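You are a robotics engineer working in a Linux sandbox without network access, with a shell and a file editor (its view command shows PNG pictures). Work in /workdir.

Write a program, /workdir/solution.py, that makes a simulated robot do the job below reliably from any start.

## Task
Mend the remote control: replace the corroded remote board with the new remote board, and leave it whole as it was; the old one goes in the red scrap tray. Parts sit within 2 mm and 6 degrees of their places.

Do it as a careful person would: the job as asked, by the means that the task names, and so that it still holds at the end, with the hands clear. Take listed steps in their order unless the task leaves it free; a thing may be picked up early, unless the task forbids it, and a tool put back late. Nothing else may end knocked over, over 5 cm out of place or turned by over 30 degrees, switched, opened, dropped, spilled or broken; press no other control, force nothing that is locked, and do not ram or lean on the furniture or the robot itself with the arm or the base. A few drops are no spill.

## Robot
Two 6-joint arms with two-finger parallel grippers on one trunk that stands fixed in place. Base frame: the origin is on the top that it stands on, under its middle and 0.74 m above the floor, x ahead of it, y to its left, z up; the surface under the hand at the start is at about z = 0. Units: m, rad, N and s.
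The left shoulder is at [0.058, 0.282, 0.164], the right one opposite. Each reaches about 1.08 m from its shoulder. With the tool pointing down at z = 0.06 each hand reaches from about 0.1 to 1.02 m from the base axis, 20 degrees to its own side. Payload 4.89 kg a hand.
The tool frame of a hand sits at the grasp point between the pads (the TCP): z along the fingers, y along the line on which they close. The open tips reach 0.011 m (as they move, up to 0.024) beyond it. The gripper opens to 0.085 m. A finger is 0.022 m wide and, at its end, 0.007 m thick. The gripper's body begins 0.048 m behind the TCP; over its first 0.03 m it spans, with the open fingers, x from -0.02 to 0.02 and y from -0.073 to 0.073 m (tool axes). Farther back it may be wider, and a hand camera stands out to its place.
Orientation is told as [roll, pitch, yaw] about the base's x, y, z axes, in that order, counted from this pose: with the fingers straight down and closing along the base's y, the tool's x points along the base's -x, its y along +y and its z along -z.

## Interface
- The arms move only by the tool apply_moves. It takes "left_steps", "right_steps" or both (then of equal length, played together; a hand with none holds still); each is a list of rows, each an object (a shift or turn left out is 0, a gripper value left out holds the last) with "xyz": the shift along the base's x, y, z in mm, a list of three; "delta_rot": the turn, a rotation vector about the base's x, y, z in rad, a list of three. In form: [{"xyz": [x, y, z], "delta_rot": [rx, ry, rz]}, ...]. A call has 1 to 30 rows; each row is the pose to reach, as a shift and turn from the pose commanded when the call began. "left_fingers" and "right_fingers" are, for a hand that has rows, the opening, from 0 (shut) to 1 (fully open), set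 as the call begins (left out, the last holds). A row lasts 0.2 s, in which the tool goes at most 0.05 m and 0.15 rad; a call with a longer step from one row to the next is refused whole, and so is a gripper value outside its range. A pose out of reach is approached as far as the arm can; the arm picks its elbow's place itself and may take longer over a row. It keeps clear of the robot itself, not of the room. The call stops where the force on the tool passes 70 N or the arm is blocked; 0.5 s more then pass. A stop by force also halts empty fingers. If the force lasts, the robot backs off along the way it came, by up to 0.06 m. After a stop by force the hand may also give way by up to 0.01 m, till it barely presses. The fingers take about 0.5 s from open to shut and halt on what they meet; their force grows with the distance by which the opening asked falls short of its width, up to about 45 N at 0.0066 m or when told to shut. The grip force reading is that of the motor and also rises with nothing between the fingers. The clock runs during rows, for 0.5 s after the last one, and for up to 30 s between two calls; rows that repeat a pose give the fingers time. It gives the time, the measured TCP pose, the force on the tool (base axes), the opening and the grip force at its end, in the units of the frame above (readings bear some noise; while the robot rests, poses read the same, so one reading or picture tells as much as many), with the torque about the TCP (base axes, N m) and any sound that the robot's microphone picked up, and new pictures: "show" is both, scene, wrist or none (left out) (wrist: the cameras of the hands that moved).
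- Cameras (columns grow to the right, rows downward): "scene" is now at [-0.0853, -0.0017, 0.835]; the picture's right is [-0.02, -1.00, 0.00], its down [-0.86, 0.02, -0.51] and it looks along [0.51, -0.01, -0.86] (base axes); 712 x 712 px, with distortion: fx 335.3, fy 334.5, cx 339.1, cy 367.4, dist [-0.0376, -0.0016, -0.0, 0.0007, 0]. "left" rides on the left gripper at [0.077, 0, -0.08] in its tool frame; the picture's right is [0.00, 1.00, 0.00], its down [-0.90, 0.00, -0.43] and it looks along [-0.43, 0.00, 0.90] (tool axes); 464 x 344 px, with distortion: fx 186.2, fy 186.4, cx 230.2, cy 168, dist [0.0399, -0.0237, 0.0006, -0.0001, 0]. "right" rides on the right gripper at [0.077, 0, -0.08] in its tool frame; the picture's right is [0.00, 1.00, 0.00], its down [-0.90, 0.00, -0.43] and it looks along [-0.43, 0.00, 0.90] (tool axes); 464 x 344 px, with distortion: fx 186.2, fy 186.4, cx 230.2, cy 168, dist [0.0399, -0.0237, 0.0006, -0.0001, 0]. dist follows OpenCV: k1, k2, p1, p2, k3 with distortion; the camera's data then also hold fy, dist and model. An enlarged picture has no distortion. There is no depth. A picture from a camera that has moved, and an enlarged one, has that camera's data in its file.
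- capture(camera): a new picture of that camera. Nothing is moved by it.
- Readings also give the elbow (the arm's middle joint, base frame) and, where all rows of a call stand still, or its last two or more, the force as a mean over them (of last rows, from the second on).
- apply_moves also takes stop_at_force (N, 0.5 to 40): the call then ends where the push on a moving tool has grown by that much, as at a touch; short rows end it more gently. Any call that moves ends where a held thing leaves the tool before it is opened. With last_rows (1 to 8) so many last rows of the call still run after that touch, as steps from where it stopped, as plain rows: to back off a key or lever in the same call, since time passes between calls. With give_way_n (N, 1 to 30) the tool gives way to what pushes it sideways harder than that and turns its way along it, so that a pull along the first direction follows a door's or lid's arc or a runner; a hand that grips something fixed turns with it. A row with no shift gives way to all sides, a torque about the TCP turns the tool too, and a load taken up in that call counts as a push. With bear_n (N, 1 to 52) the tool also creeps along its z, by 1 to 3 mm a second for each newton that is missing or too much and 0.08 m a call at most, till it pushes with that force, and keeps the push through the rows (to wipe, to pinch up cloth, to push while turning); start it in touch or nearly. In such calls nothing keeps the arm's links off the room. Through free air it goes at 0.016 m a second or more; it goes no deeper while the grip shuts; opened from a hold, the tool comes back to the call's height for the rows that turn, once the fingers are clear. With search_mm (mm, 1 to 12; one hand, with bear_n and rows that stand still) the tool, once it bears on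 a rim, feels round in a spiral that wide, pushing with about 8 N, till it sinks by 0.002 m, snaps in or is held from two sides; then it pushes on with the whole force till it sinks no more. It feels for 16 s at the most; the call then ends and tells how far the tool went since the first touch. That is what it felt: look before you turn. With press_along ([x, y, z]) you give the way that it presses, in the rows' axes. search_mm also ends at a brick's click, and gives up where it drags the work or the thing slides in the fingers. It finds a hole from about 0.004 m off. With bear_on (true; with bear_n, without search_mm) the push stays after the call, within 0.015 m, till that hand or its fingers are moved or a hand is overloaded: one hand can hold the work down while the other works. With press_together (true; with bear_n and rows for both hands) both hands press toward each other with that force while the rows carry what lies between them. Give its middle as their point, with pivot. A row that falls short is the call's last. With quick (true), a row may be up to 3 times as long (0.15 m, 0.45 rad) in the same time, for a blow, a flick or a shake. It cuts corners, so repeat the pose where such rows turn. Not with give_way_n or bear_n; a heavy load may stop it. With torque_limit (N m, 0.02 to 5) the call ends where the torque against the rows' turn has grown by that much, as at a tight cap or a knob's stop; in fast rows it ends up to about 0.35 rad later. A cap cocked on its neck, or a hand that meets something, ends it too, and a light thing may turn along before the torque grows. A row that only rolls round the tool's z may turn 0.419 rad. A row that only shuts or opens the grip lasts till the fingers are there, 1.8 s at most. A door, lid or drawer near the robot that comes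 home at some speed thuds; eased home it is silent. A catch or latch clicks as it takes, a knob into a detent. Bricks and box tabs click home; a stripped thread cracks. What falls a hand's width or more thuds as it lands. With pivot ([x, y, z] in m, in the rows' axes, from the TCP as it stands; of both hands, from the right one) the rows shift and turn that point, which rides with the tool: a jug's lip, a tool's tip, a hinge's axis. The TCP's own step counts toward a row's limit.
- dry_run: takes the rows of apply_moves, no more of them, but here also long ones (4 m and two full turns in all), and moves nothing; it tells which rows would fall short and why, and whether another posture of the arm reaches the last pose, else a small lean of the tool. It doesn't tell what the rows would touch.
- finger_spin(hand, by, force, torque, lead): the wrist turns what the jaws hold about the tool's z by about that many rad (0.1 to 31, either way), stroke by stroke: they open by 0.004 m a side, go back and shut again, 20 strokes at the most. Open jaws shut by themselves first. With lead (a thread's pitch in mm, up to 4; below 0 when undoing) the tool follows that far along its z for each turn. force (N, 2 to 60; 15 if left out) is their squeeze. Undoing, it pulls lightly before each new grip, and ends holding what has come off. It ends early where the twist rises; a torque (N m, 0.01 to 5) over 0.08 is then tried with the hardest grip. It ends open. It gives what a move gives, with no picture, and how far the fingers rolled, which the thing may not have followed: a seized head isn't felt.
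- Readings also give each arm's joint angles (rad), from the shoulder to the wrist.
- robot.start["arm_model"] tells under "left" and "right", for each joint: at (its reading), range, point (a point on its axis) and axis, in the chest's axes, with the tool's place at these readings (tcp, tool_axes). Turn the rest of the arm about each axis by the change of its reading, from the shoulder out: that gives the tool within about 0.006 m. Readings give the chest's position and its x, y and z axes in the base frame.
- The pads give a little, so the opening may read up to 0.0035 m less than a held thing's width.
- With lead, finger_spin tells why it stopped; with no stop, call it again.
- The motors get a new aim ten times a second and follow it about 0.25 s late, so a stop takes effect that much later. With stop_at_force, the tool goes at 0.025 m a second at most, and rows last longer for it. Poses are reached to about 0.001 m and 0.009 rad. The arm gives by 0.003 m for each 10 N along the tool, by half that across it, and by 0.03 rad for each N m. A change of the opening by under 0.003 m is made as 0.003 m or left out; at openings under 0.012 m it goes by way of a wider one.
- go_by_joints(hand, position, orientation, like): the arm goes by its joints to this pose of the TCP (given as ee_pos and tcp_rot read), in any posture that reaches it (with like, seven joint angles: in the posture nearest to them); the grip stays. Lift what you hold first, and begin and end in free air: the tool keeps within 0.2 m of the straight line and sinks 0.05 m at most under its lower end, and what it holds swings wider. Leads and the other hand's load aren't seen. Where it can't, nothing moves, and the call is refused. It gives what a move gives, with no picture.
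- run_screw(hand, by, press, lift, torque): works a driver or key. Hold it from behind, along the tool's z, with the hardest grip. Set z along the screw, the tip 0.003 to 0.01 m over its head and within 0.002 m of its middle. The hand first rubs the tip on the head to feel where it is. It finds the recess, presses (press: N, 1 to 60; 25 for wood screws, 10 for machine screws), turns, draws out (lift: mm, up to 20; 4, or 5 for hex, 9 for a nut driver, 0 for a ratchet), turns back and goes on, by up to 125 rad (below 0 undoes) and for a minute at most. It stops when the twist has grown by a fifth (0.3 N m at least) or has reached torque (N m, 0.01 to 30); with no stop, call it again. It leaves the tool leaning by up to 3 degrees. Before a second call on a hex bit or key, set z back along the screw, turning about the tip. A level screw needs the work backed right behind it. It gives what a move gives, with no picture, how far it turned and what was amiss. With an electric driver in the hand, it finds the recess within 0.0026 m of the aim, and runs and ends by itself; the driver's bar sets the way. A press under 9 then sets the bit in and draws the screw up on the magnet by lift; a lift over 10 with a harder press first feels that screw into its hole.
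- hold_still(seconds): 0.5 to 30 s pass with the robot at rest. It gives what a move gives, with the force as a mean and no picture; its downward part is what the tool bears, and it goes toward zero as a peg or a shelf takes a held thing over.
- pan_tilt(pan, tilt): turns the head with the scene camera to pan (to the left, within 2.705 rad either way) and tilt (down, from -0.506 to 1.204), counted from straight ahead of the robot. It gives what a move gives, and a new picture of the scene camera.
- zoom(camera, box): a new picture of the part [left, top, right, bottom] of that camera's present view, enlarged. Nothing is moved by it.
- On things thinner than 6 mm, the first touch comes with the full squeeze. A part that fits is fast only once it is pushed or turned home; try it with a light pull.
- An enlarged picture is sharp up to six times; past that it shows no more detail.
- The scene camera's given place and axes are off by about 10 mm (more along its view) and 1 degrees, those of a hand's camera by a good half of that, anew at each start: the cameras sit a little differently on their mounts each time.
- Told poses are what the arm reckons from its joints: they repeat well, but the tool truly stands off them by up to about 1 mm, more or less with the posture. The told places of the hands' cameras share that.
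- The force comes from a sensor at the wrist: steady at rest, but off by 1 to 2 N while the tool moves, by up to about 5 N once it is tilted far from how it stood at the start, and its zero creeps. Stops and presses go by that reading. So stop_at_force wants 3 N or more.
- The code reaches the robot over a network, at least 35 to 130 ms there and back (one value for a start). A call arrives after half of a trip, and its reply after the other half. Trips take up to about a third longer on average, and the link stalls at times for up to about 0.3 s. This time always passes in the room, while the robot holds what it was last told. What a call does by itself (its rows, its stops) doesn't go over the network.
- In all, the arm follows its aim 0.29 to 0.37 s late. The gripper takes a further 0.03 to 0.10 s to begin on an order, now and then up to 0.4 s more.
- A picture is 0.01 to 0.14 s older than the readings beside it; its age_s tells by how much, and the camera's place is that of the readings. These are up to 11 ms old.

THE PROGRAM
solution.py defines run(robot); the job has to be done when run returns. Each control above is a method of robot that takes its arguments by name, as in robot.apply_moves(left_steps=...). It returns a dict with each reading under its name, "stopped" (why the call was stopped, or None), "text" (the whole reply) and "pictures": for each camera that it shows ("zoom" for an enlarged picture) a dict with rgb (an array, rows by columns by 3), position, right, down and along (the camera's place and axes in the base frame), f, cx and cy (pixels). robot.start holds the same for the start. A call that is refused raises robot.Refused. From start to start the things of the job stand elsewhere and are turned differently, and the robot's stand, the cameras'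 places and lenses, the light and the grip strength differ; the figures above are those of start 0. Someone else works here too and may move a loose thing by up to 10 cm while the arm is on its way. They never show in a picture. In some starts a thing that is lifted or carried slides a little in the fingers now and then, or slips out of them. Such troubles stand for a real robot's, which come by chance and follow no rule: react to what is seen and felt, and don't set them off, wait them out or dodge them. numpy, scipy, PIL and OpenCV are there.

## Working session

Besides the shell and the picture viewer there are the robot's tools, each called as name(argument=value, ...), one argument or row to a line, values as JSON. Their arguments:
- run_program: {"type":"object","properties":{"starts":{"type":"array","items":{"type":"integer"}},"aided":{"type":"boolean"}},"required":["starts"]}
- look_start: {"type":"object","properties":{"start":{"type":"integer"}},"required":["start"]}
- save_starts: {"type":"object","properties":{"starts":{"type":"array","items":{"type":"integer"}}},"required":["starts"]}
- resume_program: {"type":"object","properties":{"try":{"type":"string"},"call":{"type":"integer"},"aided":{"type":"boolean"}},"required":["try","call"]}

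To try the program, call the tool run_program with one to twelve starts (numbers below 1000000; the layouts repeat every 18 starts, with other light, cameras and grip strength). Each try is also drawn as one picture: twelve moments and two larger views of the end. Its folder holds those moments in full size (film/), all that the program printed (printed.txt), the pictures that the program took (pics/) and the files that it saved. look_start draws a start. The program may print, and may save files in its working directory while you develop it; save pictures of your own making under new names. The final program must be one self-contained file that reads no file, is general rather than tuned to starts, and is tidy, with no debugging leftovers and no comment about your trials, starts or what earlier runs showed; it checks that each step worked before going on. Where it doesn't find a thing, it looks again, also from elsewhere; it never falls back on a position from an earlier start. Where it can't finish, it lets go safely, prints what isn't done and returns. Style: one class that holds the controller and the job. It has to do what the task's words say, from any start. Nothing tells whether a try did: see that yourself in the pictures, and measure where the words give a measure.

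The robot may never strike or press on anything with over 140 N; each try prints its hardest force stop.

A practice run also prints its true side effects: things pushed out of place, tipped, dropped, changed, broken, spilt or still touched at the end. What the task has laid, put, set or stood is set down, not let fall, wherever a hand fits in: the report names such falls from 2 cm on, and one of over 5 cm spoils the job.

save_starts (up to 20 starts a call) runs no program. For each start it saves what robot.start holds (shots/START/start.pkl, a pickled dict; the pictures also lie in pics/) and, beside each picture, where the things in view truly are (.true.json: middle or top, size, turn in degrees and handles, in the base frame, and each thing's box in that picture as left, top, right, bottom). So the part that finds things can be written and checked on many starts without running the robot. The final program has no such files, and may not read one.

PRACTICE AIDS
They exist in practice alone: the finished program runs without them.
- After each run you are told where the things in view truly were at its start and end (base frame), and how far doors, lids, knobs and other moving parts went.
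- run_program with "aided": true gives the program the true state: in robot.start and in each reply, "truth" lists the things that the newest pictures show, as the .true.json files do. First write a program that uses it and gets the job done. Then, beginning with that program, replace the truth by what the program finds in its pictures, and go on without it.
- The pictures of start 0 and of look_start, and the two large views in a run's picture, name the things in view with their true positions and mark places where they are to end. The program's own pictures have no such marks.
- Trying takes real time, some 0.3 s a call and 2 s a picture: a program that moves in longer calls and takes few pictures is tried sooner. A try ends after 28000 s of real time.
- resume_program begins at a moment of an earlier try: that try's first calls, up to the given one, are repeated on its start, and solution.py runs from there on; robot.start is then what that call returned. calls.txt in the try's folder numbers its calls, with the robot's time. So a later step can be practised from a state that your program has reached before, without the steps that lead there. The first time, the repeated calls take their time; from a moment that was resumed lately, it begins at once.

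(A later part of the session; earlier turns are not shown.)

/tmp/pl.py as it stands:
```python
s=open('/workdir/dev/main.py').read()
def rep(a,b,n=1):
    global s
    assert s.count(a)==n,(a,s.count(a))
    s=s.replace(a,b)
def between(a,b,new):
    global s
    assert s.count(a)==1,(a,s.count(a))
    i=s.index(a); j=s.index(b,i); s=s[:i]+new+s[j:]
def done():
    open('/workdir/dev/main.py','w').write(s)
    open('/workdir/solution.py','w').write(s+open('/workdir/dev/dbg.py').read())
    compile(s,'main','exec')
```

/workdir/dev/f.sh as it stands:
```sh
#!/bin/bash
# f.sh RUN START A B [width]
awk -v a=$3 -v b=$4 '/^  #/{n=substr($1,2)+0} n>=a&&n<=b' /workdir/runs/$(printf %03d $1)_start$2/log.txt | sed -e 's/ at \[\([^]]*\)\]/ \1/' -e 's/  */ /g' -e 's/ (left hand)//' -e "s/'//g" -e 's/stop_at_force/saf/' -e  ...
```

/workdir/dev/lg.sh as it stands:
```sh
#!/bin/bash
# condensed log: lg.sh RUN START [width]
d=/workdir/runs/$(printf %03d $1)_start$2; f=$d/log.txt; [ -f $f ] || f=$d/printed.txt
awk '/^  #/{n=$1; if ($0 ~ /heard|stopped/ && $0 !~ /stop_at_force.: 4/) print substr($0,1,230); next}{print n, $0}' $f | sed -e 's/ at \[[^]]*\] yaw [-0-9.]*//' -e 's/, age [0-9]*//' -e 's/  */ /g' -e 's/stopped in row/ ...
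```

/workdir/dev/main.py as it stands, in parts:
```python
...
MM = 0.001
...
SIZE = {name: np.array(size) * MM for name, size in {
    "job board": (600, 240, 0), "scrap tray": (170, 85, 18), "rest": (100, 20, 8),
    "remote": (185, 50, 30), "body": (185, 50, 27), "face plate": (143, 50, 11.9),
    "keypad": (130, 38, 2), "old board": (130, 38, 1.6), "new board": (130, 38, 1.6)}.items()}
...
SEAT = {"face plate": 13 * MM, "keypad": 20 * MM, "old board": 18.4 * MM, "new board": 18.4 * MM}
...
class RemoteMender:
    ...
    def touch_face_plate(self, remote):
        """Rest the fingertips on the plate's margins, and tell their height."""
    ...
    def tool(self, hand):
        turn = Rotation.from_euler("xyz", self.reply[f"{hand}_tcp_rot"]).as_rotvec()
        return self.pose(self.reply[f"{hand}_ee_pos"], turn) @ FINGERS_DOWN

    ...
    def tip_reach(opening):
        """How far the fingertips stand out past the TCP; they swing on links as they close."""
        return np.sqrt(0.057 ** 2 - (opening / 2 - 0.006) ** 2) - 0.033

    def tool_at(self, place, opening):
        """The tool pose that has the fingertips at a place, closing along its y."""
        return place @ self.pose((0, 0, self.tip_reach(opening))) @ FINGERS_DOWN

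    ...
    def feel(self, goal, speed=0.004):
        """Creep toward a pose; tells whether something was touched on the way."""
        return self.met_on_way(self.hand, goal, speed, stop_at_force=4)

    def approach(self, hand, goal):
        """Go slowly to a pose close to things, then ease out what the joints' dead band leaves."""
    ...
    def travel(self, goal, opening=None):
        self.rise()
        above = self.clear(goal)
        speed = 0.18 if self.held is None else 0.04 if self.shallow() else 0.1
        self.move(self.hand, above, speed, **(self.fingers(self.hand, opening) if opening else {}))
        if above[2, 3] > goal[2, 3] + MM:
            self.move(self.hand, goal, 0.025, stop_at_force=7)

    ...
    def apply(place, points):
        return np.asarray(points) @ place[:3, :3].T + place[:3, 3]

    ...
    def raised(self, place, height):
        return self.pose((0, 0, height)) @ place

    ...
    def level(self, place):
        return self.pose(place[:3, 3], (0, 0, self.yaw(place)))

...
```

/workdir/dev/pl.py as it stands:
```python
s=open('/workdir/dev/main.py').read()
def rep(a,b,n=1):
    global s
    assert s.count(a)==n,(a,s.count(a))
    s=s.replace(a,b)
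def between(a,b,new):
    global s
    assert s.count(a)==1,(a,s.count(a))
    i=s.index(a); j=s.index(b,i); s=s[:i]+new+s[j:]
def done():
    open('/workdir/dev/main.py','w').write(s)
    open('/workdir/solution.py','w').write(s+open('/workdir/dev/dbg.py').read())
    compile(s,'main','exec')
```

```bash
cd /workdir; grep -E "RES|Error" runs/037_start12/log.txt | cut -c1-250
```

```text
RES 4 17 0 tcp over underside 28.5 2.7 28.5 2.7 held 29.0 28.3 w 0.02 9.3
RES 2.5 17 0 tcp over underside 27.0 4.8 27.0 4.8 held 26.9 26.4 w 0.02 8.8
RES 1.5 17 0 tcp over underside 27.1 6.2 27.1 6.2 held 27.7 27.6 w 0.02 9.8
RES 2.5 17 12 tcp over underside 25.8 3.0 25.0 13.1 held 28.7 26.2 w 0.0204 11.4
RES 2.5 20 0 tcp over underside 27.3 3.0 27.3 3.0 held 27.8 28.2 w 0.022 5.4
RES 2.5 20 12 tcp over underside 27.3 3.5 25.2 9.9 held 24.4 26.8 w 0.0232 7.8
RES lost
```

```bash
cd /workdir; tail -32 runs/037_start12/log.txt | cut -c1-220
```

```text
  #35 363s l n1 [0.3934, 0.0034, 0.0449] [0.003, 0.009, -1.485] F[-1.2, -0.1, -1.0] w0.0392 g0.1 {'show': 'wrist'} 
 ACCEPT [0.89, 0.28, 0.14] keypad at [393.   10.    7.1] yaw -85.3 tilt 0.6 | ERR xy [-1.  1.] z 0.1 yaw -0.3 (tilt 0, age 0)
  #36 365s l n6 [0.3934, 0.0022, 0.033] [0.004, 0.009, -1.494] F[-0.9, -0.4, -0.7] w0.0392 g0.2  
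  #37 366s l n4 [0.3937, 0.002, 0.0342] [0.004, 0.009, -1.493] F[-0.9, 0.0, 3.0] w0.022 g5.3 {'left_fingers': 0.234} 
  #38 368s l n5 [0.3934, 0.003, 0.0512] [-0.007, 0.0, -1.485] F[-0.1, -0.1, -1.3] w0.022 g5.8  
  #39 369s l n1 [0.3934, 0.003, 0.0512] [-0.007, 0.0, -1.485] F[-0.6, 0.3, -1.5] w0.022 g5.4 {'show': 'wrist'} 
 HOLD [  8.   -0.9  27.8   5.3 -22.7   0.3] keypad at [391.7  10.8  23.4] yaw -85.1 tilt 1.5 | ERR xy [-0.3  0.8] z 0.4 yaw -0.1 (tilt 1, age 0)
RES 2.5 20 0 tcp over underside 27.3 3.0 27.3 3.0 held 27.8 28.2 w 0.022 5.4
  #40 372s l n12 [0.3944, 0.0022, 0.034] [0.003, 0.017, -1.485] F[-0.6, 0.3, 1.5] w0.022 g5.5 {'stop_at_force': 4} ['stopped in row 12 (left hand): the force on the tool changed by as muc']
  #41 374s l n4 [0.3945, 0.0022, 0.0339] [0.003, 0.017, -1.485] F[-0.6, 0.5, 0.8] w0.04 g0.1 {'left_fingers': 0.462} 
  #42 375s l n3 [0.3935, 0.0035, 0.0447] [0.002, -0.004, -1.485] F[-0.9, -0.5, -0.5] w0.04 g0.0  
  #43 376s l n1 [0.3936, 0.0036, 0.0447] [0.002, -0.004, -1.485] F[-1.0, -0.5, -0.8] w0.04 g0.1 {'show': 'wrist'} 
 ACCEPT [0.96, 0.19, 0.16] keypad at [392.8  10.4   7. ] yaw -85.2 tilt 0.7 | ERR xy [-1.2  1.4] z -0.0 yaw -0.2 (tilt 0, age 0)
  #44 378s l n6 [0.3936, 0.0035, 0.0326] [0.002, -0.004, -1.485] F[-0.4, -0.1, 0.3] w0.04 g0.1  
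  #45 380s l n4 [0.3939, 0.0036, 0.0342] [0.003, -0.004, -1.485] F[-0.5, 0.7, 3.5] w0.022 g5.4 {'left_fingers': 0.234} 
  #46 382s l n6 [0.3939, 0.0032, 0.0321] [0.0, -0.004, -1.485] F[-1.0, 1.4, 9.9] w0.0237 g9.5 {'bear_n': 12} 
  #47 384s l n5 [0.3929, 0.004, 0.0479] [0.002, -0.004, -1.485] F[-0.8, -0.4, -1.6] w0.0232 g8.0  
  #48 384s l n1 [0.3929, 0.004, 0.0478] [0.002, -0.004, -1.485] F[-0.3, -0.6, -1.6] w0.0232 g7.8 {'show': 'wrist'} 
 HOLD [  7.3  -0.6  24.4 624.9   6.    8. ] keypad at [391.8  11.1  23.4] yaw -85.6 tilt 35.7 | ERR xy [-1.2  1.1] z 2.4 yaw -0.6 (tilt 6, age 0)
RES 2.5 20 12 tcp over underside 27.3 3.5 25.2 9.9 held 24.4 26.8 w 0.0232 7.8
  #49 392s l n30 [0.3893, 0.0032, 0.0412] [0.194, -0.005, -1.485] F[-0.5, -0.2, 0.1] w0.0232 g8.4 {'stop_at_force': 4} 
  #50 398s l n30 [0.3839, 0.0028, 0.0352] [0.398, -0.002, -1.485] F[-0.9, 0.0, 3.8] w0.0232 g8.0 {'stop_at_force': 4} 
  #51 400s l n30 [0.3837, 0.0028, 0.0354] [0.422, -0.002, -1.485] F[-2.2, 0.3, 1.7] w0.0232 g8.1 {'stop_at_force': 4} ['stopped in row 6 (left hand): the force on the tool changed by as much']
  #52 402s l n4 [0.3846, 0.0028, 0.0365] [0.431, -0.002, -1.485] F[-1.5, 0.4, 5.2] w0.0396 g0.3 {'left_fingers': 0.462} 
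  #53 407s l n23 [0.393, 0.0031, 0.0433] [-0.003, 0.004, -1.485] F[-0.6, -0.6, -0.7] w0.0392 g0.2  
  #54 408s l n1 [0.393, 0.0032, 0.0433] [-0.003, 0.004, -1.485] F[-0.4, -0.2, -0.6] w0.0392 g0.1 {'show': 'wrist'} 
  #55 414s l n22 [0.3985, 0.0032, 0.0366] [-0.204, 0.009, -1.489] F[-1.0, -0.2, -0.2] w0.0392 g0.0  
  #56 415s l n4 [0.3994, 0.0032, 0.0381] [-0.208, 0.007, -1.488] F[1.5, 0.4, 3.8] w0.0168 g9.4 {'left_fingers': 0.164} 
  #57 416s l n5 [0.3976, 0.0042, 0.0504] [-0.197, 0.005, -1.496] F[-0.2, 0.3, -1.4] w0.014 g0.1  ['stopped in row 3 (left hand): the held thing left the tool; the comman']
  #58 417s l n1 [0.3976, 0.0043, 0.0503] [-0.199, 0.007, -1.497] F[-0.5, 0.0, -1.1] w0.014 g0.0 {'show': 'wrist'} 
  #59 418s l n1 [0.3976, 0.0043, 0.0503] [-0.199, 0.007, -1.497] F[-0.7, 0.2, -1.4] w0.014 g0.1  
RES lost
```

```bash
cd /workdir; dev/lg.sh 33 17 200 | sed -n 1,40p; grep -h "MOUNT" runs/03[13]_start*/log.txt; dev/f.sh 33 17 240 275 200
```

```text
 ===== find the parts
#6 ACCEPT [1.0, 0.52, 0.3, 0.27] job board tilt 1.0 | ERR xy [12.9 4.9] z 17.6 yaw 0.4 (tilt 0)
#6 ACCEPT [0.96, 0.83, 0.27, 0.21] remote tilt 1.7 | ERR xy [12.1 4.4] z 10.5 yaw -0.0 (tilt 0)
#6 ACCEPT [1.0, 0.51, 0.3, 0.3] new board tilt 1.9 | ERR xy [12.7 6. ] z 13.0 yaw 0.6 (tilt 0)
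#6 ACCEPT [0.98, 0.42, 0.35, 0.33] scrap tray tilt 0.8 | ERR xy [15.2 6.3] z 8.4 yaw 0.9 (tilt 0)
#6 ===== calibrate the hand's camera
#8 ACCEPT [0.92, 0.92, 0.26] new board tilt 0.3 | ERR xy [-1.6 -0.4] z -10.9 yaw 0.1 (tilt 0)
#11 ACCEPT [1.0, 0.3, 0.29] new board tilt 0.3 | ERR xy [-1.2 -0.9] z -11.2 yaw 0.0 (tilt 0)
#14 ACCEPT [0.9, 0.28, 0.27] new board tilt 0.5 | ERR xy [-0.8 -1.4] z -11.1 yaw 0.1 (tilt 0)
#17 ACCEPT [1.0, 0.3, 0.29] new board tilt 1.0 | ERR xy [ 2.3 -1. ] z -10.4 yaw -0.1 (tilt 0)
#21 ACCEPT [0.94, 0.3, 0.29] new board tilt 0.3 | ERR xy [-1.3 -0.8] z -11.5 yaw -0.1 (tilt 0)
#25 ACCEPT [0.93, 0.93, 0.11] remote tilt 0.5 | ERR xy [0.3 0.5] z -9.1 yaw 0.3 (tilt 0)
#32 Trying again to calibrate the hand's camera: the hand met something on its way.
#35 ACCEPT [0.98, 0.29, 0.29] new board tilt 0.4 | ERR xy [-1.7 -0.9] z -11.4 yaw 0.0 (tilt 0)
#38 ACCEPT [1.0, 0.3, 0.29] new board tilt 0.5 | ERR xy [-1.3 -0.8] z -11.6 yaw 0.0 (tilt 0)
#41 ACCEPT [0.9, 0.28, 0.27] new board tilt 0.5 | ERR xy [-0.5 -1.2] z -11.0 yaw 0.1 (tilt 0)
#44 ACCEPT [1.0, 0.3, 0.29] new board tilt 1.0 | ERR xy [ 2.1 -1.3] z -10.3 yaw -0.1 (tilt 0)
#48 ACCEPT [0.94, 0.32, 0.3] new board tilt 0.3 | ERR xy [-1.1 -0.8] z -11.2 yaw -0.1 (tilt 0)
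#52 ACCEPT [0.96, 0.26, 0.25] remote tilt 0.3 | ERR xy [0.7 0.4] z -9.3 yaw 0.3 (tilt 0)
#59 Trying again to calibrate the hand's camera: the hand met something on its way.
#62 ACCEPT [0.98, 0.29, 0.29] new board tilt 0.3 | ERR xy [-1.5 -0.5] z -11.5 yaw 0.0 (tilt 0)
#65 ACCEPT [1.0, 0.3, 0.29] new board tilt 0.2 | ERR xy [-1.5 -0.7] z -11.1 yaw 0.0 (tilt 0)
#68 ACCEPT [0.89, 0.28, 0.27] new board tilt 0.5 | ERR xy [-0.5 -1.4] z -11.0 yaw 0.1 (tilt 0)
#71 ACCEPT [1.0, 0.3, 0.29] new board tilt 0.9 | ERR xy [ 2. -1.2] z -10.5 yaw -0.1 (tilt 0)
#75 ACCEPT [0.94, 0.32, 0.3] new board tilt 0.3 | ERR xy [-1.3 -1.1] z -11.4 yaw -0.1 (tilt 0)
#79 ACCEPT [0.96, 0.42, 0.26] remote tilt 0.3 | ERR xy [0.3 0.8] z -10.0 yaw 0.5 (tilt 0)
#84 Trying again to calibrate the hand's camera: the hand met something on its way.
#87 ACCEPT [0.98, 0.29, 0.29] new board tilt 0.2 | ERR xy [-1.5 -0.6] z -11.4 yaw 0.1 (tilt 0)
#90 ACCEPT [1.0, 0.3, 0.29] new board tilt 0.4 | ERR xy [-1.1 -0.8] z -11.1 yaw 0.0 (tilt 0)
#93 ACCEPT [0.9, 0.28, 0.27] new board tilt 0.5 | ERR xy [-0.8 -1.2] z -10.9 yaw 0.1 (tilt 0)
#96 ACCEPT [1.0, 0.3, 0.29] new board tilt 0.9 | ERR xy [ 2.3 -1.1] z -10.5 yaw -0.1 (tilt 0)
#100 ACCEPT [0.94, 0.3, 0.29] new board tilt 0.2 | ERR xy [-1.2 -0.9] z -11.2 yaw -0.1 (tilt 0)
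#104 ACCEPT [0.96, 0.27, 0.18] remote tilt 0.6 | ERR xy [0.5 0.6] z -9.4 yaw 0.6 (tilt 0)
#111 Trying again to calibrate the hand's camera: the hand met something on its way.
#114 ACCEPT [0.98, 0.29, 0.29] new board tilt 0.2 | ERR xy [-1.2 -0.5] z -11.5 yaw 0.0 (tilt 0)
#117 ACCEPT [0.99, 0.29, 0.29] new board tilt 0.3 | ERR xy [-1.2 -1.1] z -11.1 yaw 0.0 (tilt 0)
#120 ACCEPT [0.9, 0.28, 0.27] new board tilt 0.5 | ERR xy [-0.8 -1.5] z -10.8 yaw 0.1 (tilt 0)
#123 ACCEPT [1.0, 0.3, 0.29] new board tilt 0.9 | ERR xy [ 2.4 -1.1] z -10.8 yaw -0.1 (tilt 0)
#127 ACCEPT [0.94, 0.32, 0.3] new board tilt 0.4 | ERR xy [-0.9 -0.8] z -11.3 yaw -0.1 (tilt 0)
#131 ACCEPT [0.96, 0.28, 0.17] remote tilt 0.8 | ERR xy [-0.3 0.4] z -8.5 yaw 0.1 (tilt 0)
 MOUNT [ -2.    6.   -1.3 -15.8  -7.5   3.9] floor 6.8
 MOUNT [ 0.4  0.9  6.1 -1.3 -2.1  8.9] floor 7.2
 MOUNT [ -6.3   2.4   4.  -12.3   6.5  11.9] floor 7.04
 MOUNT [ 4.7 -1.9  3.3  2.  14.5 -3.1] floor 6.85
 MOUNT [ -4.6  -0.6   3.   -2.3 -10.7 -11.3] floor 6.95
 MOUNT [ -2.8  -4.4 -11.5  -4.6   8.8   0.6] floor 6.84
 MOUNT [ 5.7 -2.8  2.9 -4.   6.4 -4.2] floor 6.95
 MOUNT [  1.1  -0.4 -10.4 -23.1   4.9   4. ] floor 7.41
 MOUNT [ 3.1  1.4  7.5 -9.4  3.2  7.6] floor 6.38
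 MOUNT [-1.1  4.8 -0.7  2.4  7.2  6.2] floor 6.96
 MOUNT [-0.5  1.3 10.7  8.1 15.2 -6.7] floor 6.8
 MOUNT [-0.2 -1.2 -3.1  7.6  0.3  1.8] floor 6.56
 MOUNT [-0.9 -2.7 -0.4 -7.8 -4.3  1.5] floor 6.9
 MOUNT [-3.1 -3.7  5.  -8.7  1.  -2.2] floor 6.76
 #240 405s l n13 [0.329 -0.026 0.08] [0.002 0.004 -1.377] F[-0.8 1.7 1.4] w0.0848 g0.1 {left_fingers: 1.0} 
 #241 407s l n3 [0.3291 -0.0258 0.0703] [0.001 0.002 -1.375] F[-0.6 1.5 0.8] w0.0848 g0.0 {saf: 7} 
 #242 408s l n1 [0.3291 -0.0258 0.0703] [0.001 0.002 -1.375] F[-0.3 1.5 0.6] w0.0848 g0.0 {show: wrist} 
 ACCEPT [0.98 0.72 0.23] body 325.9 -6.7 7.4 yaw -79.1 tilt 0.0 | ERR xy [0.7 0.7] z 0.4 yaw -0.1 (tilt 0)
 #243 409s l n3 [0.3289 -0.026 0.08] [0.001 0.002 -1.375] F[-0.4 1.4 0.4] w0.0848 g0.0 
 #244 412s l n8 [0.4383 -0.2142 0.0801] [0.0 0.003 -1.537] F[-0.9 1.3 0.0] w0.0848 g0.1 {left_fingers: 1.0} 
 #245 413s l n4 [0.4382 -0.2141 0.0701] [0.0 0.002 -1.537] F[-0.2 1.3 0.8] w0.0848 g0.0 {saf: 7} 
 #246 414s l n1 [0.4382 -0.2141 0.0701] [0.0 0.002 -1.537] F[-0.2 1.2 0.9] w0.0848 g0.1 {show: wrist} 
 ACCEPT [0.98 0.29 0.29] new board 437.8 -194.4 14.8 yaw -88.0 tilt 1.3 | ERR xy [0.8 0.6] z -0.2 yaw -0.0 (tilt 0)
 #247 416s l n3 [0.4379 -0.2139 0.0806] [0.0 0.002 -1.537] F[0.0 1.4 -0.3] w0.0848 g0.0 
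 #248 417s l n2 [0.4377 -0.1941 0.0802] [0.002 0.002 -1.537] F[-0.7 0.6 0.8] w0.0459 g0.1 {left_fingers: 0.539} 
 #249 419s l n6 [0.4376 -0.1943 0.0566] [0.0 0.002 -1.537] F[-0.3 1.6 0.3] w0.0459 g0.1 {saf: 7} 
 #250 420s l n5 [0.4376 -0.1943 0.0454] [0.0 0.002 -1.537] F[-0.2 1.3 1.0] w0.0459 g0.1 {saf: 7} 
 #251 422s l n1 [0.4376 -0.1943 0.0455] [0.0 0.002 -1.537] F[-0.4 1.5 1.0] w0.0459 g0.0 {show: wrist} 
 ACCEPT [1.0 0.3 0.29] new board 437.9 -194.1 14.6 yaw -88.0 tilt 1.3 | ERR xy [0.9 0.9] z -0.4 yaw -0.0 (tilt 0)
 #252 423s l n5 [0.4378 -0.1936 0.0343] [0.0 0.002 -1.537] F[-0.1 1.3 0.7] w0.0459 g0.1 {saf: 7} 
 #253 425s l n2 [0.4378 -0.1936 0.0343] [0.0 0.002 -1.537] F[0.0 1.2 0.5] w0.0459 g0.0 
 #254 426s l n2 [0.4377 -0.1946 0.0333] [0.0 0.002 -1.537] F[0.2 0.8 0.7] w0.0459 g0.1 
 #255 427s l n2 [0.4377 -0.1946 0.0333] [0.0 0.002 -1.537] F[0.2 0.9 0.9] w0.0459 g0.1 
 #256 428s l n2 [0.4387 -0.1935 0.0342] [0.0 0.002 -1.537] F[0.1 1.0 0.8] w0.0459 g0.0 
 #257 430s l n4 [0.4385 -0.1934 0.0342] [0.0 -0.005 -1.538] F[0.4 1.0 0.8] w0.0381 g19.3 {left_fingers: 0.399} 
 #258 432s l n6 [0.4385 -0.1933 0.0693] [0.0 -0.005 -1.538] F[-0.7 1.5 -0.4] w0.0381 g18.8 
 #259 433s l n1 [0.4385 -0.1933 0.0694] [0.0 -0.005 -1.538] F[-0.7 1.4 -0.8] w0.0381 g18.4 {show: wrist} 
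 HOLD [ -0.4 0.2 18.6 -56.6 -18.4 4.9] new board 438.7 -193.8 50.8 yaw -88.4 tilt 3.5 | ERR xy [0.7 1.2] z 0.8 yaw -0.4 (tilt 4)
 #260 437s l n11 [0.3315 -0.0291 0.0689] [-0.052 0.017 -1.377] F[-0.4 -0.2 0.6] w0.0381 g19.2 
 #261 438s l n2 [0.3315 -0.0292 0.067] [-0.061 0.019 -1.379] F[-0.5 0.0 0.7] w0.0381 g19.1 {saf: 7} 
 #262 439s l n1 [0.3314 -0.0293 0.067] [-0.061 0.019 -1.379] F[-0.7 0.0 0.7] w0.0381 g19.5 {show: wrist} 
 HOLD [ -0.3 0.6 18.4 -67.9 -12.3 5.4] new board 330.9 -29.3 48.6 yaw -79.3 tilt 0.5 | ERR xy [0.9 1.7] z 1.6 yaw -0.3 (tilt 1)
 ACCEPT [1.0 0.77] body 325.9 -6.3 7.4 yaw -79.2 tilt 0.0 | ERR xy [0.6 1. ] z 0.4 yaw -0.2 (tilt 0)
 #263 440s l n2 [0.3317 -0.0294 0.0697] [-0.061 0.019 -1.379] F[-0.1 0.5 0.2] w0.0381 g18.6 
 #264 442s l n3 [0.3264 -0.0059 0.0695] [-0.07 0.013 -1.379] F[0.1 0.4 0.4] w0.0381 g19.2 
 #265 443s l n3 [0.3264 -0.0059 0.0612] [-0.072 0.013 -1.379] F[0.3 0.0 0.3] w0.0381 g18.7 {saf: 7} 
 #266 444s l n1 [0.3264 -0.006 0.0613] [-0.072 0.013 -1.379] F[0.3 0.1 0.4] w0.0381 g18.8 {show: wrist} 
 HOLD [ -0.5 0.4 18.3 -72.4 -17.2 4.3] new board 325.6 -6.4 43. yaw -79.2 tilt 0.2 | ERR xy [0.6 1.6] z 1.0 yaw -0.2 (tilt 1)
 #267 446s l n4 [0.3266 -0.0062 0.0528] [-0.072 0.013 -1.379] F[-0.1 0.9 0.9] w0.0381 g18.5 {saf: 7} 
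 #268 447s l n3 [0.3266 -0.0062 0.049] [-0.072 0.013 -1.379] F[-0.6 0.9 0.5] w0.0381 g18.7 {saf: 7} 
 #269 450s l n10 [0.3268 -0.0062 0.0448] [-0.07 0.011 -1.379] F[-0.8 1.5 1.8] w0.0381 g19.3 {saf: 4} [row 10: F
 #270 452s l n4 [0.3269 -0.0062 0.0448] [-0.07 0.011 -1.379] F[-0.7 1.1 0.6] w0.0456 g0.0 {left_fingers: 0.539} 
 #271 454s l n6 [0.3268 -0.006 0.0795] [-0.07 0.011 -1.379] F[-0.5 0.8 -0.5] w0.0459 g0.0 
 #272 455s l n2 [0.3296 -0.0269 0.0792] [0.003 -0.002 -1.386] F[-1.0 1.7 -0.1] w0.0851 g0.1 {left_fingers: 1.0} 
 #273 456s l n3 [0.3296 -0.0259 0.0699] [0.003 -0.003 -1.386] F[0.1 1.4 1.0] w0.0851 g0.1 {saf: 7} 
 #274 457s l n1 [0.3296 -0.0259 0.0698] [0.003 -0.003 -1.386] F[0.1 1.4 0.8] w0.0851 g0.1 {show: wrist} 
 ACCEPT [1.0 0.3 0.3] new board 326.6 -6.6 24.8 yaw -79.0 tilt 0.9 | ERR xy [0.6 1.4] z -0.2 yaw 0.0 (tilt 0)
 ACCEPT [0.98 0.29] body 326.2 -6.7 7.3 yaw -79.1 tilt 0.0 | ERR xy [1. 0.7] z 0.3 yaw -0.1 (tilt 0)
===== fit the keypad
 #275 459s l n3 [0.3306 -0.0269 0.0804] [0.003 -0.003 -1.386] F[-0.8 1.0 -0.3] w0.0851 g0.2 
```

```bash
cd /workdir; dev/f.sh 33 17 284 335 170 | grep -v "^ #.*saf: 7} $" ; for f in runs/03[13]_start*/log.txt; do awk '/===== fit the keypad/{p=1} /===== snap/{p=0} p&&/ACCEPT/' $f | tail -2 | cut -c1-150; done
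```

```text
 #284 471s l n2 [0.364 -0.2054 0.08] [0.0 -0.002 -1.543] F[-0.6 0.1 0.4] w0.0392 g0.1 {left_fingers: 0.462} 
 #287 476s l n2 [0.3639 -0.2054 0.0462] [0.0 -0.002 -1.543] F[-0.1 0.8 0.8] w0.0392 g0.0 
 #288 477s l n1 [0.3639 -0.2054 0.0462] [0.0 -0.002 -1.543] F[-0.3 0.6 0.8] w0.0392 g0.1 {show: wrist} 
 ACCEPT [0.9 0.27 0.24] keypad 363.5 -197.7 15.5 yaw -88.3 tilt 1.0 | ERR xy [0.5 1.3] z 0.5 yaw -0.3 (tilt 0)
 #290 481s l n4 [0.364 -0.2049 0.0436] [-0.004 -0.002 -1.543] F[-1.3 0.9 3.0] w0.0193 g12.3 {left_fingers: 0.199} 
 #291 482s l n5 [0.3638 -0.2044 0.0721] [-0.002 -0.002 -1.543] F[-0.4 1.0 -0.6] w0.0193 g11.3 
 #292 483s l n1 [0.3638 -0.2043 0.072] [-0.002 -0.002 -1.543] F[-0.5 0.9 -0.6] w0.0193 g12.6 {show: wrist} 
 HOLD [ 6.7 0. 28.8 -1. -28.3 2.5] keypad 363.6 -197.7 43.2 yaw -88.5 tilt 1.7 | ERR xy [-0.4 1.3] z 0.2 yaw -0.5 (tilt 0)
 #293 485s l n2 [0.3639 -0.2046 0.0759] [-0.002 -0.002 -1.543] F[-0.2 0.7 -0.5] w0.0193 g12.2 
 #294 488s l n10 [0.3319 -0.0365 0.0761] [-0.002 0.03 -1.377] F[-0.7 0.7 0.1] w0.0193 g11.7 
 #295 489s l n1 [0.3319 -0.0366 0.0766] [0.0 0.028 -1.377] F[-0.8 0.7 -0.2] w0.0193 g11.5 {show: wrist} 
 HOLD [ 6.9 0.4 30.8 1. -30.4 2.1] keypad 330.8 -28.9 46. yaw -79.0 tilt 0.1 | ERR xy [-0.2 1.1] z 1.0 yaw -0.0 (tilt 1)
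 ACCEPT [1.0 0.23 0.22] body 326. -6.7 7.3 yaw -79.1 tilt 0.0 | ERR xy [0.8 0.6] z 0.3 yaw -0.1 (tilt 0)
 #296 490s l n3 [0.3274 -0.015 0.0757] [0.0 0.028 -1.377] F[0.0 0.2 -0.3] w0.0193 g12.2 
 #298 493s l n1 [0.3271 -0.0145 0.0753] [0.0 0.028 -1.377] F[-0.1 0.3 -0.2] w0.0193 g12.3 {show: wrist} 
 HOLD [ 7.1 0.6 30.7 0.5 -28.5 2.4] keypad 326.2 -6.6 44.9 yaw -79.0 tilt 0.0 | ERR xy [0.2 1.4] z 1.9 yaw -0.0 (tilt 2)
 #300 495s l n2 [0.3265 -0.0145 0.066] [0.0 0.028 -1.377] F[-0.4 0.8 0.3] w0.0193 g11.6 
 #302 498s l n2 [0.3264 -0.0143 0.0623] [0.0 0.028 -1.377] F[-0.2 1.4 0.9] w0.0193 g11.2 
 #303 499s l n2 [0.3272 -0.0144 0.0621] [0.0 0.028 -1.377] F[-0.3 0.7 1.1] w0.0193 g11.5 
 #304 502s l n10 [0.3273 -0.0149 0.0577] [0.0 0.025 -1.377] F[-0.2 1.1 0.8] w0.0193 g11.4 {saf: 4} [row 10: F
 #305 504s l n4 [0.3273 -0.0149 0.0577] [0.0 0.025 -1.377] F[0.2 0.7 0.8] w0.04 g0.1 {left_fingers: 0.462} 
 #306 505s l n4 [0.3273 -0.015 0.0799] [0.0 0.025 -1.377] F[-0.4 0.7 0.1] w0.04 g0.1 
 #307 506s l n2 [0.3303 -0.027 0.0808] [0.003 -0.005 -1.377] F[-0.5 1.5 0.8] w0.0851 g0.0 {left_fingers: 1.0} 
 #309 509s l n1 [0.3303 -0.0268 0.0702] [0.003 -0.005 -1.377] F[-1.3 0.9 0.9] w0.0851 g0.1 {show: wrist} 
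 ACCEPT [1.0 0.24 0.16] keypad 326.6 -6.9 27.4 yaw -79.1 tilt 1.1 | ERR xy [0.6 1.1] z 0.4 yaw -0.1 (tilt 0)
 ACCEPT [0.93 0.31] body 326.2 -6.6 7.3 yaw -79.0 tilt 0.0 | ERR xy [1. 0.8] z 0.3 yaw -0.0 (tilt 0)
Trying again to fit the keypad: the keypad does not sit in its place.
 #310 511s l n3 [0.33 -0.0267 0.0806] [0.003 -0.005 -1.377] F[0.0 0.7 -0.1] w0.0851 g0.1 
 #311 512s l n2 [0.33 -0.0267 0.0805] [0.003 -0.005 -1.377] F[-0.1 0.8 -0.2] w0.0851 g0.1 {left_fingers: 1.0} 
 #313 514s l n1 [0.3299 -0.0265 0.0706] [0.003 -0.005 -1.377] F[-0.8 0.6 0.9] w0.0851 g0.0 {show: wrist} 
 ACCEPT [0.93 0.32 0.23] body 326.1 -6.7 7.4 yaw -79.1 tilt 0.0 | ERR xy [0.9 0.6] z 0.4 yaw -0.1 (tilt 0)
 #314 516s l n3 [0.3305 -0.0265 0.0802] [0.003 -0.005 -1.377] F[-0.2 0.7 0.3] w0.0851 g0.0 
 #315 517s l n2 [0.3305 -0.0265 0.0801] [0.003 -0.005 -1.377] F[-0.2 0.7 0.2] w0.0851 g0.0 {left_fingers: 1.0} 
 #317 520s l n1 [0.3303 -0.0264 0.0702] [0.003 -0.005 -1.377] F[-0.6 0.7 0.9] w0.0851 g0.0 {show: wrist} 
 ACCEPT [1.0 0.34 0.24] keypad 326.5 -7. 27.2 yaw -79.1 tilt 1.1 | ERR xy [0.5 1. ] z 0.2 yaw -0.1 (tilt 0)
 #318 521s l n3 [0.331 -0.0262 0.0804] [0.003 -0.005 -1.377] F[-0.6 0.4 -0.1] w0.0851 g0.0 
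 #319 523s l n2 [0.3282 -0.0141 0.0803] [0.003 -0.005 -1.377] F[-0.2 0.7 0.9] w0.0392 g0.1 {left_fingers: 0.462} 
 #322 528s l n2 [0.3285 -0.0143 0.0592] [0.003 -0.005 -1.377] F[-0.3 1.0 1.0] w0.0392 g0.0 
 #323 529s l n2 [0.3275 -0.0142 0.0583] [0.003 -0.005 -1.377] F[-0.1 1.1 1.0] w0.0392 g0.1 
 #324 530s l n1 [0.3276 -0.0142 0.0583] [0.003 -0.005 -1.377] F[-0.3 1.0 1.0] w0.0392 g0.1 {show: wrist} 
 ACCEPT [0.97 0.33 0.23] keypad 326.5 -6.8 27.3 yaw -79.0 tilt 1.2 | ERR xy [0.5 1.2] z 0.3 yaw -0.0 (tilt 0)
 #326 533s l n2 [0.3274 -0.0142 0.0544] [0.003 -0.005 -1.377] F[0.0 1.0 1.4] w0.0392 g0.0 
 #327 534s l n2 [0.3282 -0.0136 0.0545] [0.003 -0.005 -1.377] F[-0.3 0.7 0.9] w0.0392 g0.1 
 #328 536s l n4 [0.3281 -0.0137 0.0549] [0.001 -0.005 -1.377] F[0.1 1.2 0.6] w0.0241 g3.0 {left_fingers: 0.281} 
 #329 537s l n3 [0.3284 -0.0136 0.0603] [0.001 -0.005 -1.377] F[-0.2 1.4 -0.2] w0.0241 g3.5 
 #330 539s l n4 [0.3284 -0.0137 0.0601] [0.001 -0.005 -1.377] F[-0.6 1.2 -0.2] w0.0193 g11.1 {left_fingers: 0.199} 
 #331 540s l n3 [0.3281 -0.0135 0.0727] [0.001 -0.005 -1.377] F[-0.3 1.0 0.0] w0.0193 g12.3 
 #332 541s l n1 [0.3281 -0.0135 0.0726] [0.001 -0.005 -1.377] F[-0.7 0.9 -0.1] w0.0193 g11.9 {show: wrist} 
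 HOLD [ 6.9 0.3 29.4 5.9 -13.3 7. ] keypad 327.1 -6.8 43.2 yaw -79.3 tilt 1.1 | ERR xy [0.1 1.2] z 0.2 yaw -0.3 (tilt 0)
 #333 542s l n2 [0.3279 -0.0136 0.0756] [0.001 -0.005 -1.377] F[-0.6 0.9 -0.1] w0.0193 g11.6 
 #334 544s l n3 [0.3312 -0.0363 0.0773] [0.006 0.009 -1.377] F[-1.0 1.9 0.4] w0.0193 g11.1 
 #335 545s l n1 [0.3313 -0.0363 0.0774] [0.006 0.009 -1.377] F[-1.0 1.8 0.5] w0.0193 g11.3 {show: wrist} 
 HOLD [ 6.9 0.1 29.7 3.4 -17.7 6.8] keypad 330.2 -29.2 47.7 yaw -79.3 tilt 0.5 | ERR xy [0.2 0.8] z 0.7 yaw -0.3 (tilt 1)
 ACCEPT [1.0 0.36 0.22] body 327.1 -6.9 7.4 yaw -79.1 tilt 0.0 | ERR xy [0.9 0.4] z 0.4 yaw -0.1 (tilt 0)
 ACCEPT [1.0, 0.23, 0.21] keypad at [348.8  74.1  26.9] yaw -130.6 tilt 0.1 | ERR xy [-1.2 -0.9] z -0.1 yaw -0.6 (tilt 0, age 0)
 ACCEPT [1.0, 0.31, 0.31] body at [348.9  74.1   6.8] yaw -130.6 tilt 0.0 | ERR xy [-1.1 -1.1] z -0.2 yaw -0.6 (tilt 0, age 0)
 ACCEPT [0.99, 0.24, 0.24] keypad at [325.1  31.6  27.5] yaw -87.2 tilt 0.2 | ERR xy [-0.9  0.6] z 0.5 yaw -0.2 (tilt 0, age 0)
 ACCEPT [1.0, 0.39, 0.31] body at [325.1  31.5   7. ] yaw -87.2 tilt 0.0 | ERR xy [-1.   1.5] z -0.0 yaw -0.2 (tilt 0, age 0)
 ACCEPT [1.0, 0.22, 0.17] keypad at [286.6 -31.1  27.2] yaw -82.1 tilt 0.5 | ERR xy [-1.4  0.9] z 0.2 yaw -0.1 (tilt 0, age 0)
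 ACCEPT [0.99, 0.28] body at [286.7 -31.    7. ] yaw -82.1 tilt 0.0 | ERR xy [-1.6  0.2] z 0.0 yaw -0.1 (tilt 0, age 0)
 ACCEPT [1.0, 0.25, 0.22] keypad at [334.6  21.5  26.9] yaw -123.1 tilt 0.3 | ERR xy [-0.4 -0.5] z -0.1 yaw -0.1 (tilt 0, age 0)
 ACCEPT [1.0, 0.31] body at [334.8  21.7   7.1] yaw -123.1 tilt 0.0 | ERR xy [-1.1 -0. ] z 0.1 yaw -0.1 (tilt 0, age 0)
 ACCEPT [1.0, 0.4, 0.24] keypad at [224.  129.8  26.9] yaw -45.2 tilt 0.1 | ERR xy [-0.   0.8] z -0.1 yaw -0.2 (tilt 0, age 0)
 ACCEPT [1.0, 0.29, 0.28] body at [224.3 129.5   6.9] yaw -45.2 tilt 0.0 | ERR xy [0.4 1.3] z -0.1 yaw -0.2 (tilt 0, age 0)
 ACCEPT [0.89, 0.32, 0.14] keypad at [392.3  11.1   6.9] yaw -84.7 tilt 0.7 | ERR xy [-0.7  1.1] z -0.1 yaw 0.3 (tilt 0, age 0)
 ACCEPT [0.89, 0.28, 0.25] body at [324.5 -33.8   6.8] yaw -65.5 tilt 0.0 | ERR xy [-1.2  1. ] z -0.2 yaw 0.5 (tilt 0, age 0)
 ACCEPT [1.0, 0.24, 0.17] keypad at [327.4  -7.   27.2] yaw -79.3 tilt 1.0 | ERR xy [0.4 1. ] z 0.2 yaw -0.3 (tilt 0, age 0)
 ACCEPT [0.96, 0.32] body at [327.2  -6.6   7.3] yaw -79.3 tilt 0.0 | ERR xy [0.9 0.8] z 0.3 yaw -0.3 (tilt 0, age 0)
 ACCEPT [1.0, 0.28, 0.23] keypad at [222.6  71.8  26.7] yaw -93.4 tilt 0.3 | ERR xy [-0.4 -0.2] z -0.3 yaw -0.4 (tilt 0, age 0)
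 ACCEPT [0.93, 0.31, 0.31] body at [222.5  71.9   6.5] yaw -93.4 tilt 0.0 | ERR xy [ 0.4 -0.1] z -0.5 yaw -0.4 (tilt 0, age 0)
 ACCEPT [0.98, 0.22, 0.21] keypad at [350.7  73.2  26.7] yaw -130.3 tilt 0.4 | ERR xy [-0.3  0.2] z -0.3 yaw 0.7 (tilt 0, age 0)
 ACCEPT [1.0, 0.28] body at [351.   73.5   6.5] yaw -130.2 tilt 0.0 | ERR xy [-0.9 -0.7] z -0.5 yaw 0.8 (tilt 0, age 0)
 ACCEPT [1.0, 0.23, 0.17] keypad at [221.6 124.7  26.9] yaw -44.4 tilt 0.1 | ERR xy [-0.4  0.7] z -0.1 yaw -0.4 (tilt 0, age 0)
 ACCEPT [1.0, 1.0, 0.31] body at [221.2 125.    6.9] yaw -44.4 tilt 0.0 | ERR xy [-0.5  1. ] z -0.1 yaw 0.6 (tilt 0, age 0)
 ACCEPT [1.0, 0.25, 0.18] keypad at [289.5 -30.5  26.7] yaw -70.8 tilt 0.2 | ERR xy [ 0.5 -0.5] z -0.3 yaw 0.2 (tilt 0, age 0)
 ACCEPT [0.96, 0.25] body at [289.3 -30.2   6.2] yaw -70.7 tilt 0.0 | ERR xy [-0.1 -1.1] z -0.8 yaw 0.3 (tilt 0, age 0)
 ACCEPT [1.0, 0.25, 0.17] keypad at [314.6 118.5  26.9] yaw -82.4 tilt 0.8 | ERR xy [-0.4  1.5] z -0.1 yaw -0.4 (tilt 0, age 0)
 ACCEPT [1.0, 0.29, 0.27] body at [314.5 118.5   6.8] yaw -82.4 tilt 0.0 | ERR xy [0.2 1.7] z -0.2 yaw -0.4 (tilt 0, age 0)
 ACCEPT [1.0, 0.33, 0.23] keypad at [259.9   8.5  26.9] yaw -89.9 tilt 0.4 | ERR xy [-0.1  0.5] z -0.1 yaw 0.1 (tilt 0, age 0)
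 ACCEPT [0.8, 0.25] body at [260.5   8.8   6.7] yaw -89.9 tilt 0.0 | ERR xy [0.5 0.8] z -0.3 yaw 0.1 (tilt 0, age 0)
```

```bash
cd /workdir; cat dev/pl.py - > /tmp/p.py <<'E'
rep('"keypad": (31.4, 4, 17)','"keypad": (31.4, 2.5, 17)')
rep('error[:, 2].max() > 1.3 * MM','error[:, 2].max() > 2.2 * MM')
between('    def touch_face_plate(','        return self.tool(self.hand)[2, 3] - self.tip_reach(self.opening(self.hand))','''    def touch_face_plate(self, remote, doubt=9 * MM):
        """Rest the fingertips on the plate's margins, and tell their height."""
        opening = SIZE["keypad"][1]
        top = self.tool_at(self.raised(remote, SEAT["face plate"] + SIZE["face plate"][2]), opening)
        self.travel(self.raised(top, doubt + 7 * MM), opening=opening)
        self.approach(self.hand, self.raised(top, doubt))
        if not self.feel(self.raised(top, -doubt - 6 * MM)):
            raise InterruptedError("the fingers did not meet the face plate")
''')
rep('top = self.touch_face_plate(self.level(self.places["remote"]))','top = self.touch_face_plate(self.level(self.places["remote"]), doubt=26 * MM)')
rep('''            if quality > 0.55 and abs(self.apply(inv(view.tool), place[:3, 3])[1]) < 4 * MM:
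                self.in_hand = inv(view.tool) @ place
                return True
''','''            hold = inv(view.tool) @ place
            if quality > 0.55 and abs(hold[1, 3]) < 4 * MM and abs(hold[1, 2]) < 0.2:
                self.in_hand = hold
                return True
''')
rep('''        self.places = {}
''','''        self.places, self.first_sight = {}, None
''')
done()
E
python3 /tmp/p.py
```

```text
(no output)
```

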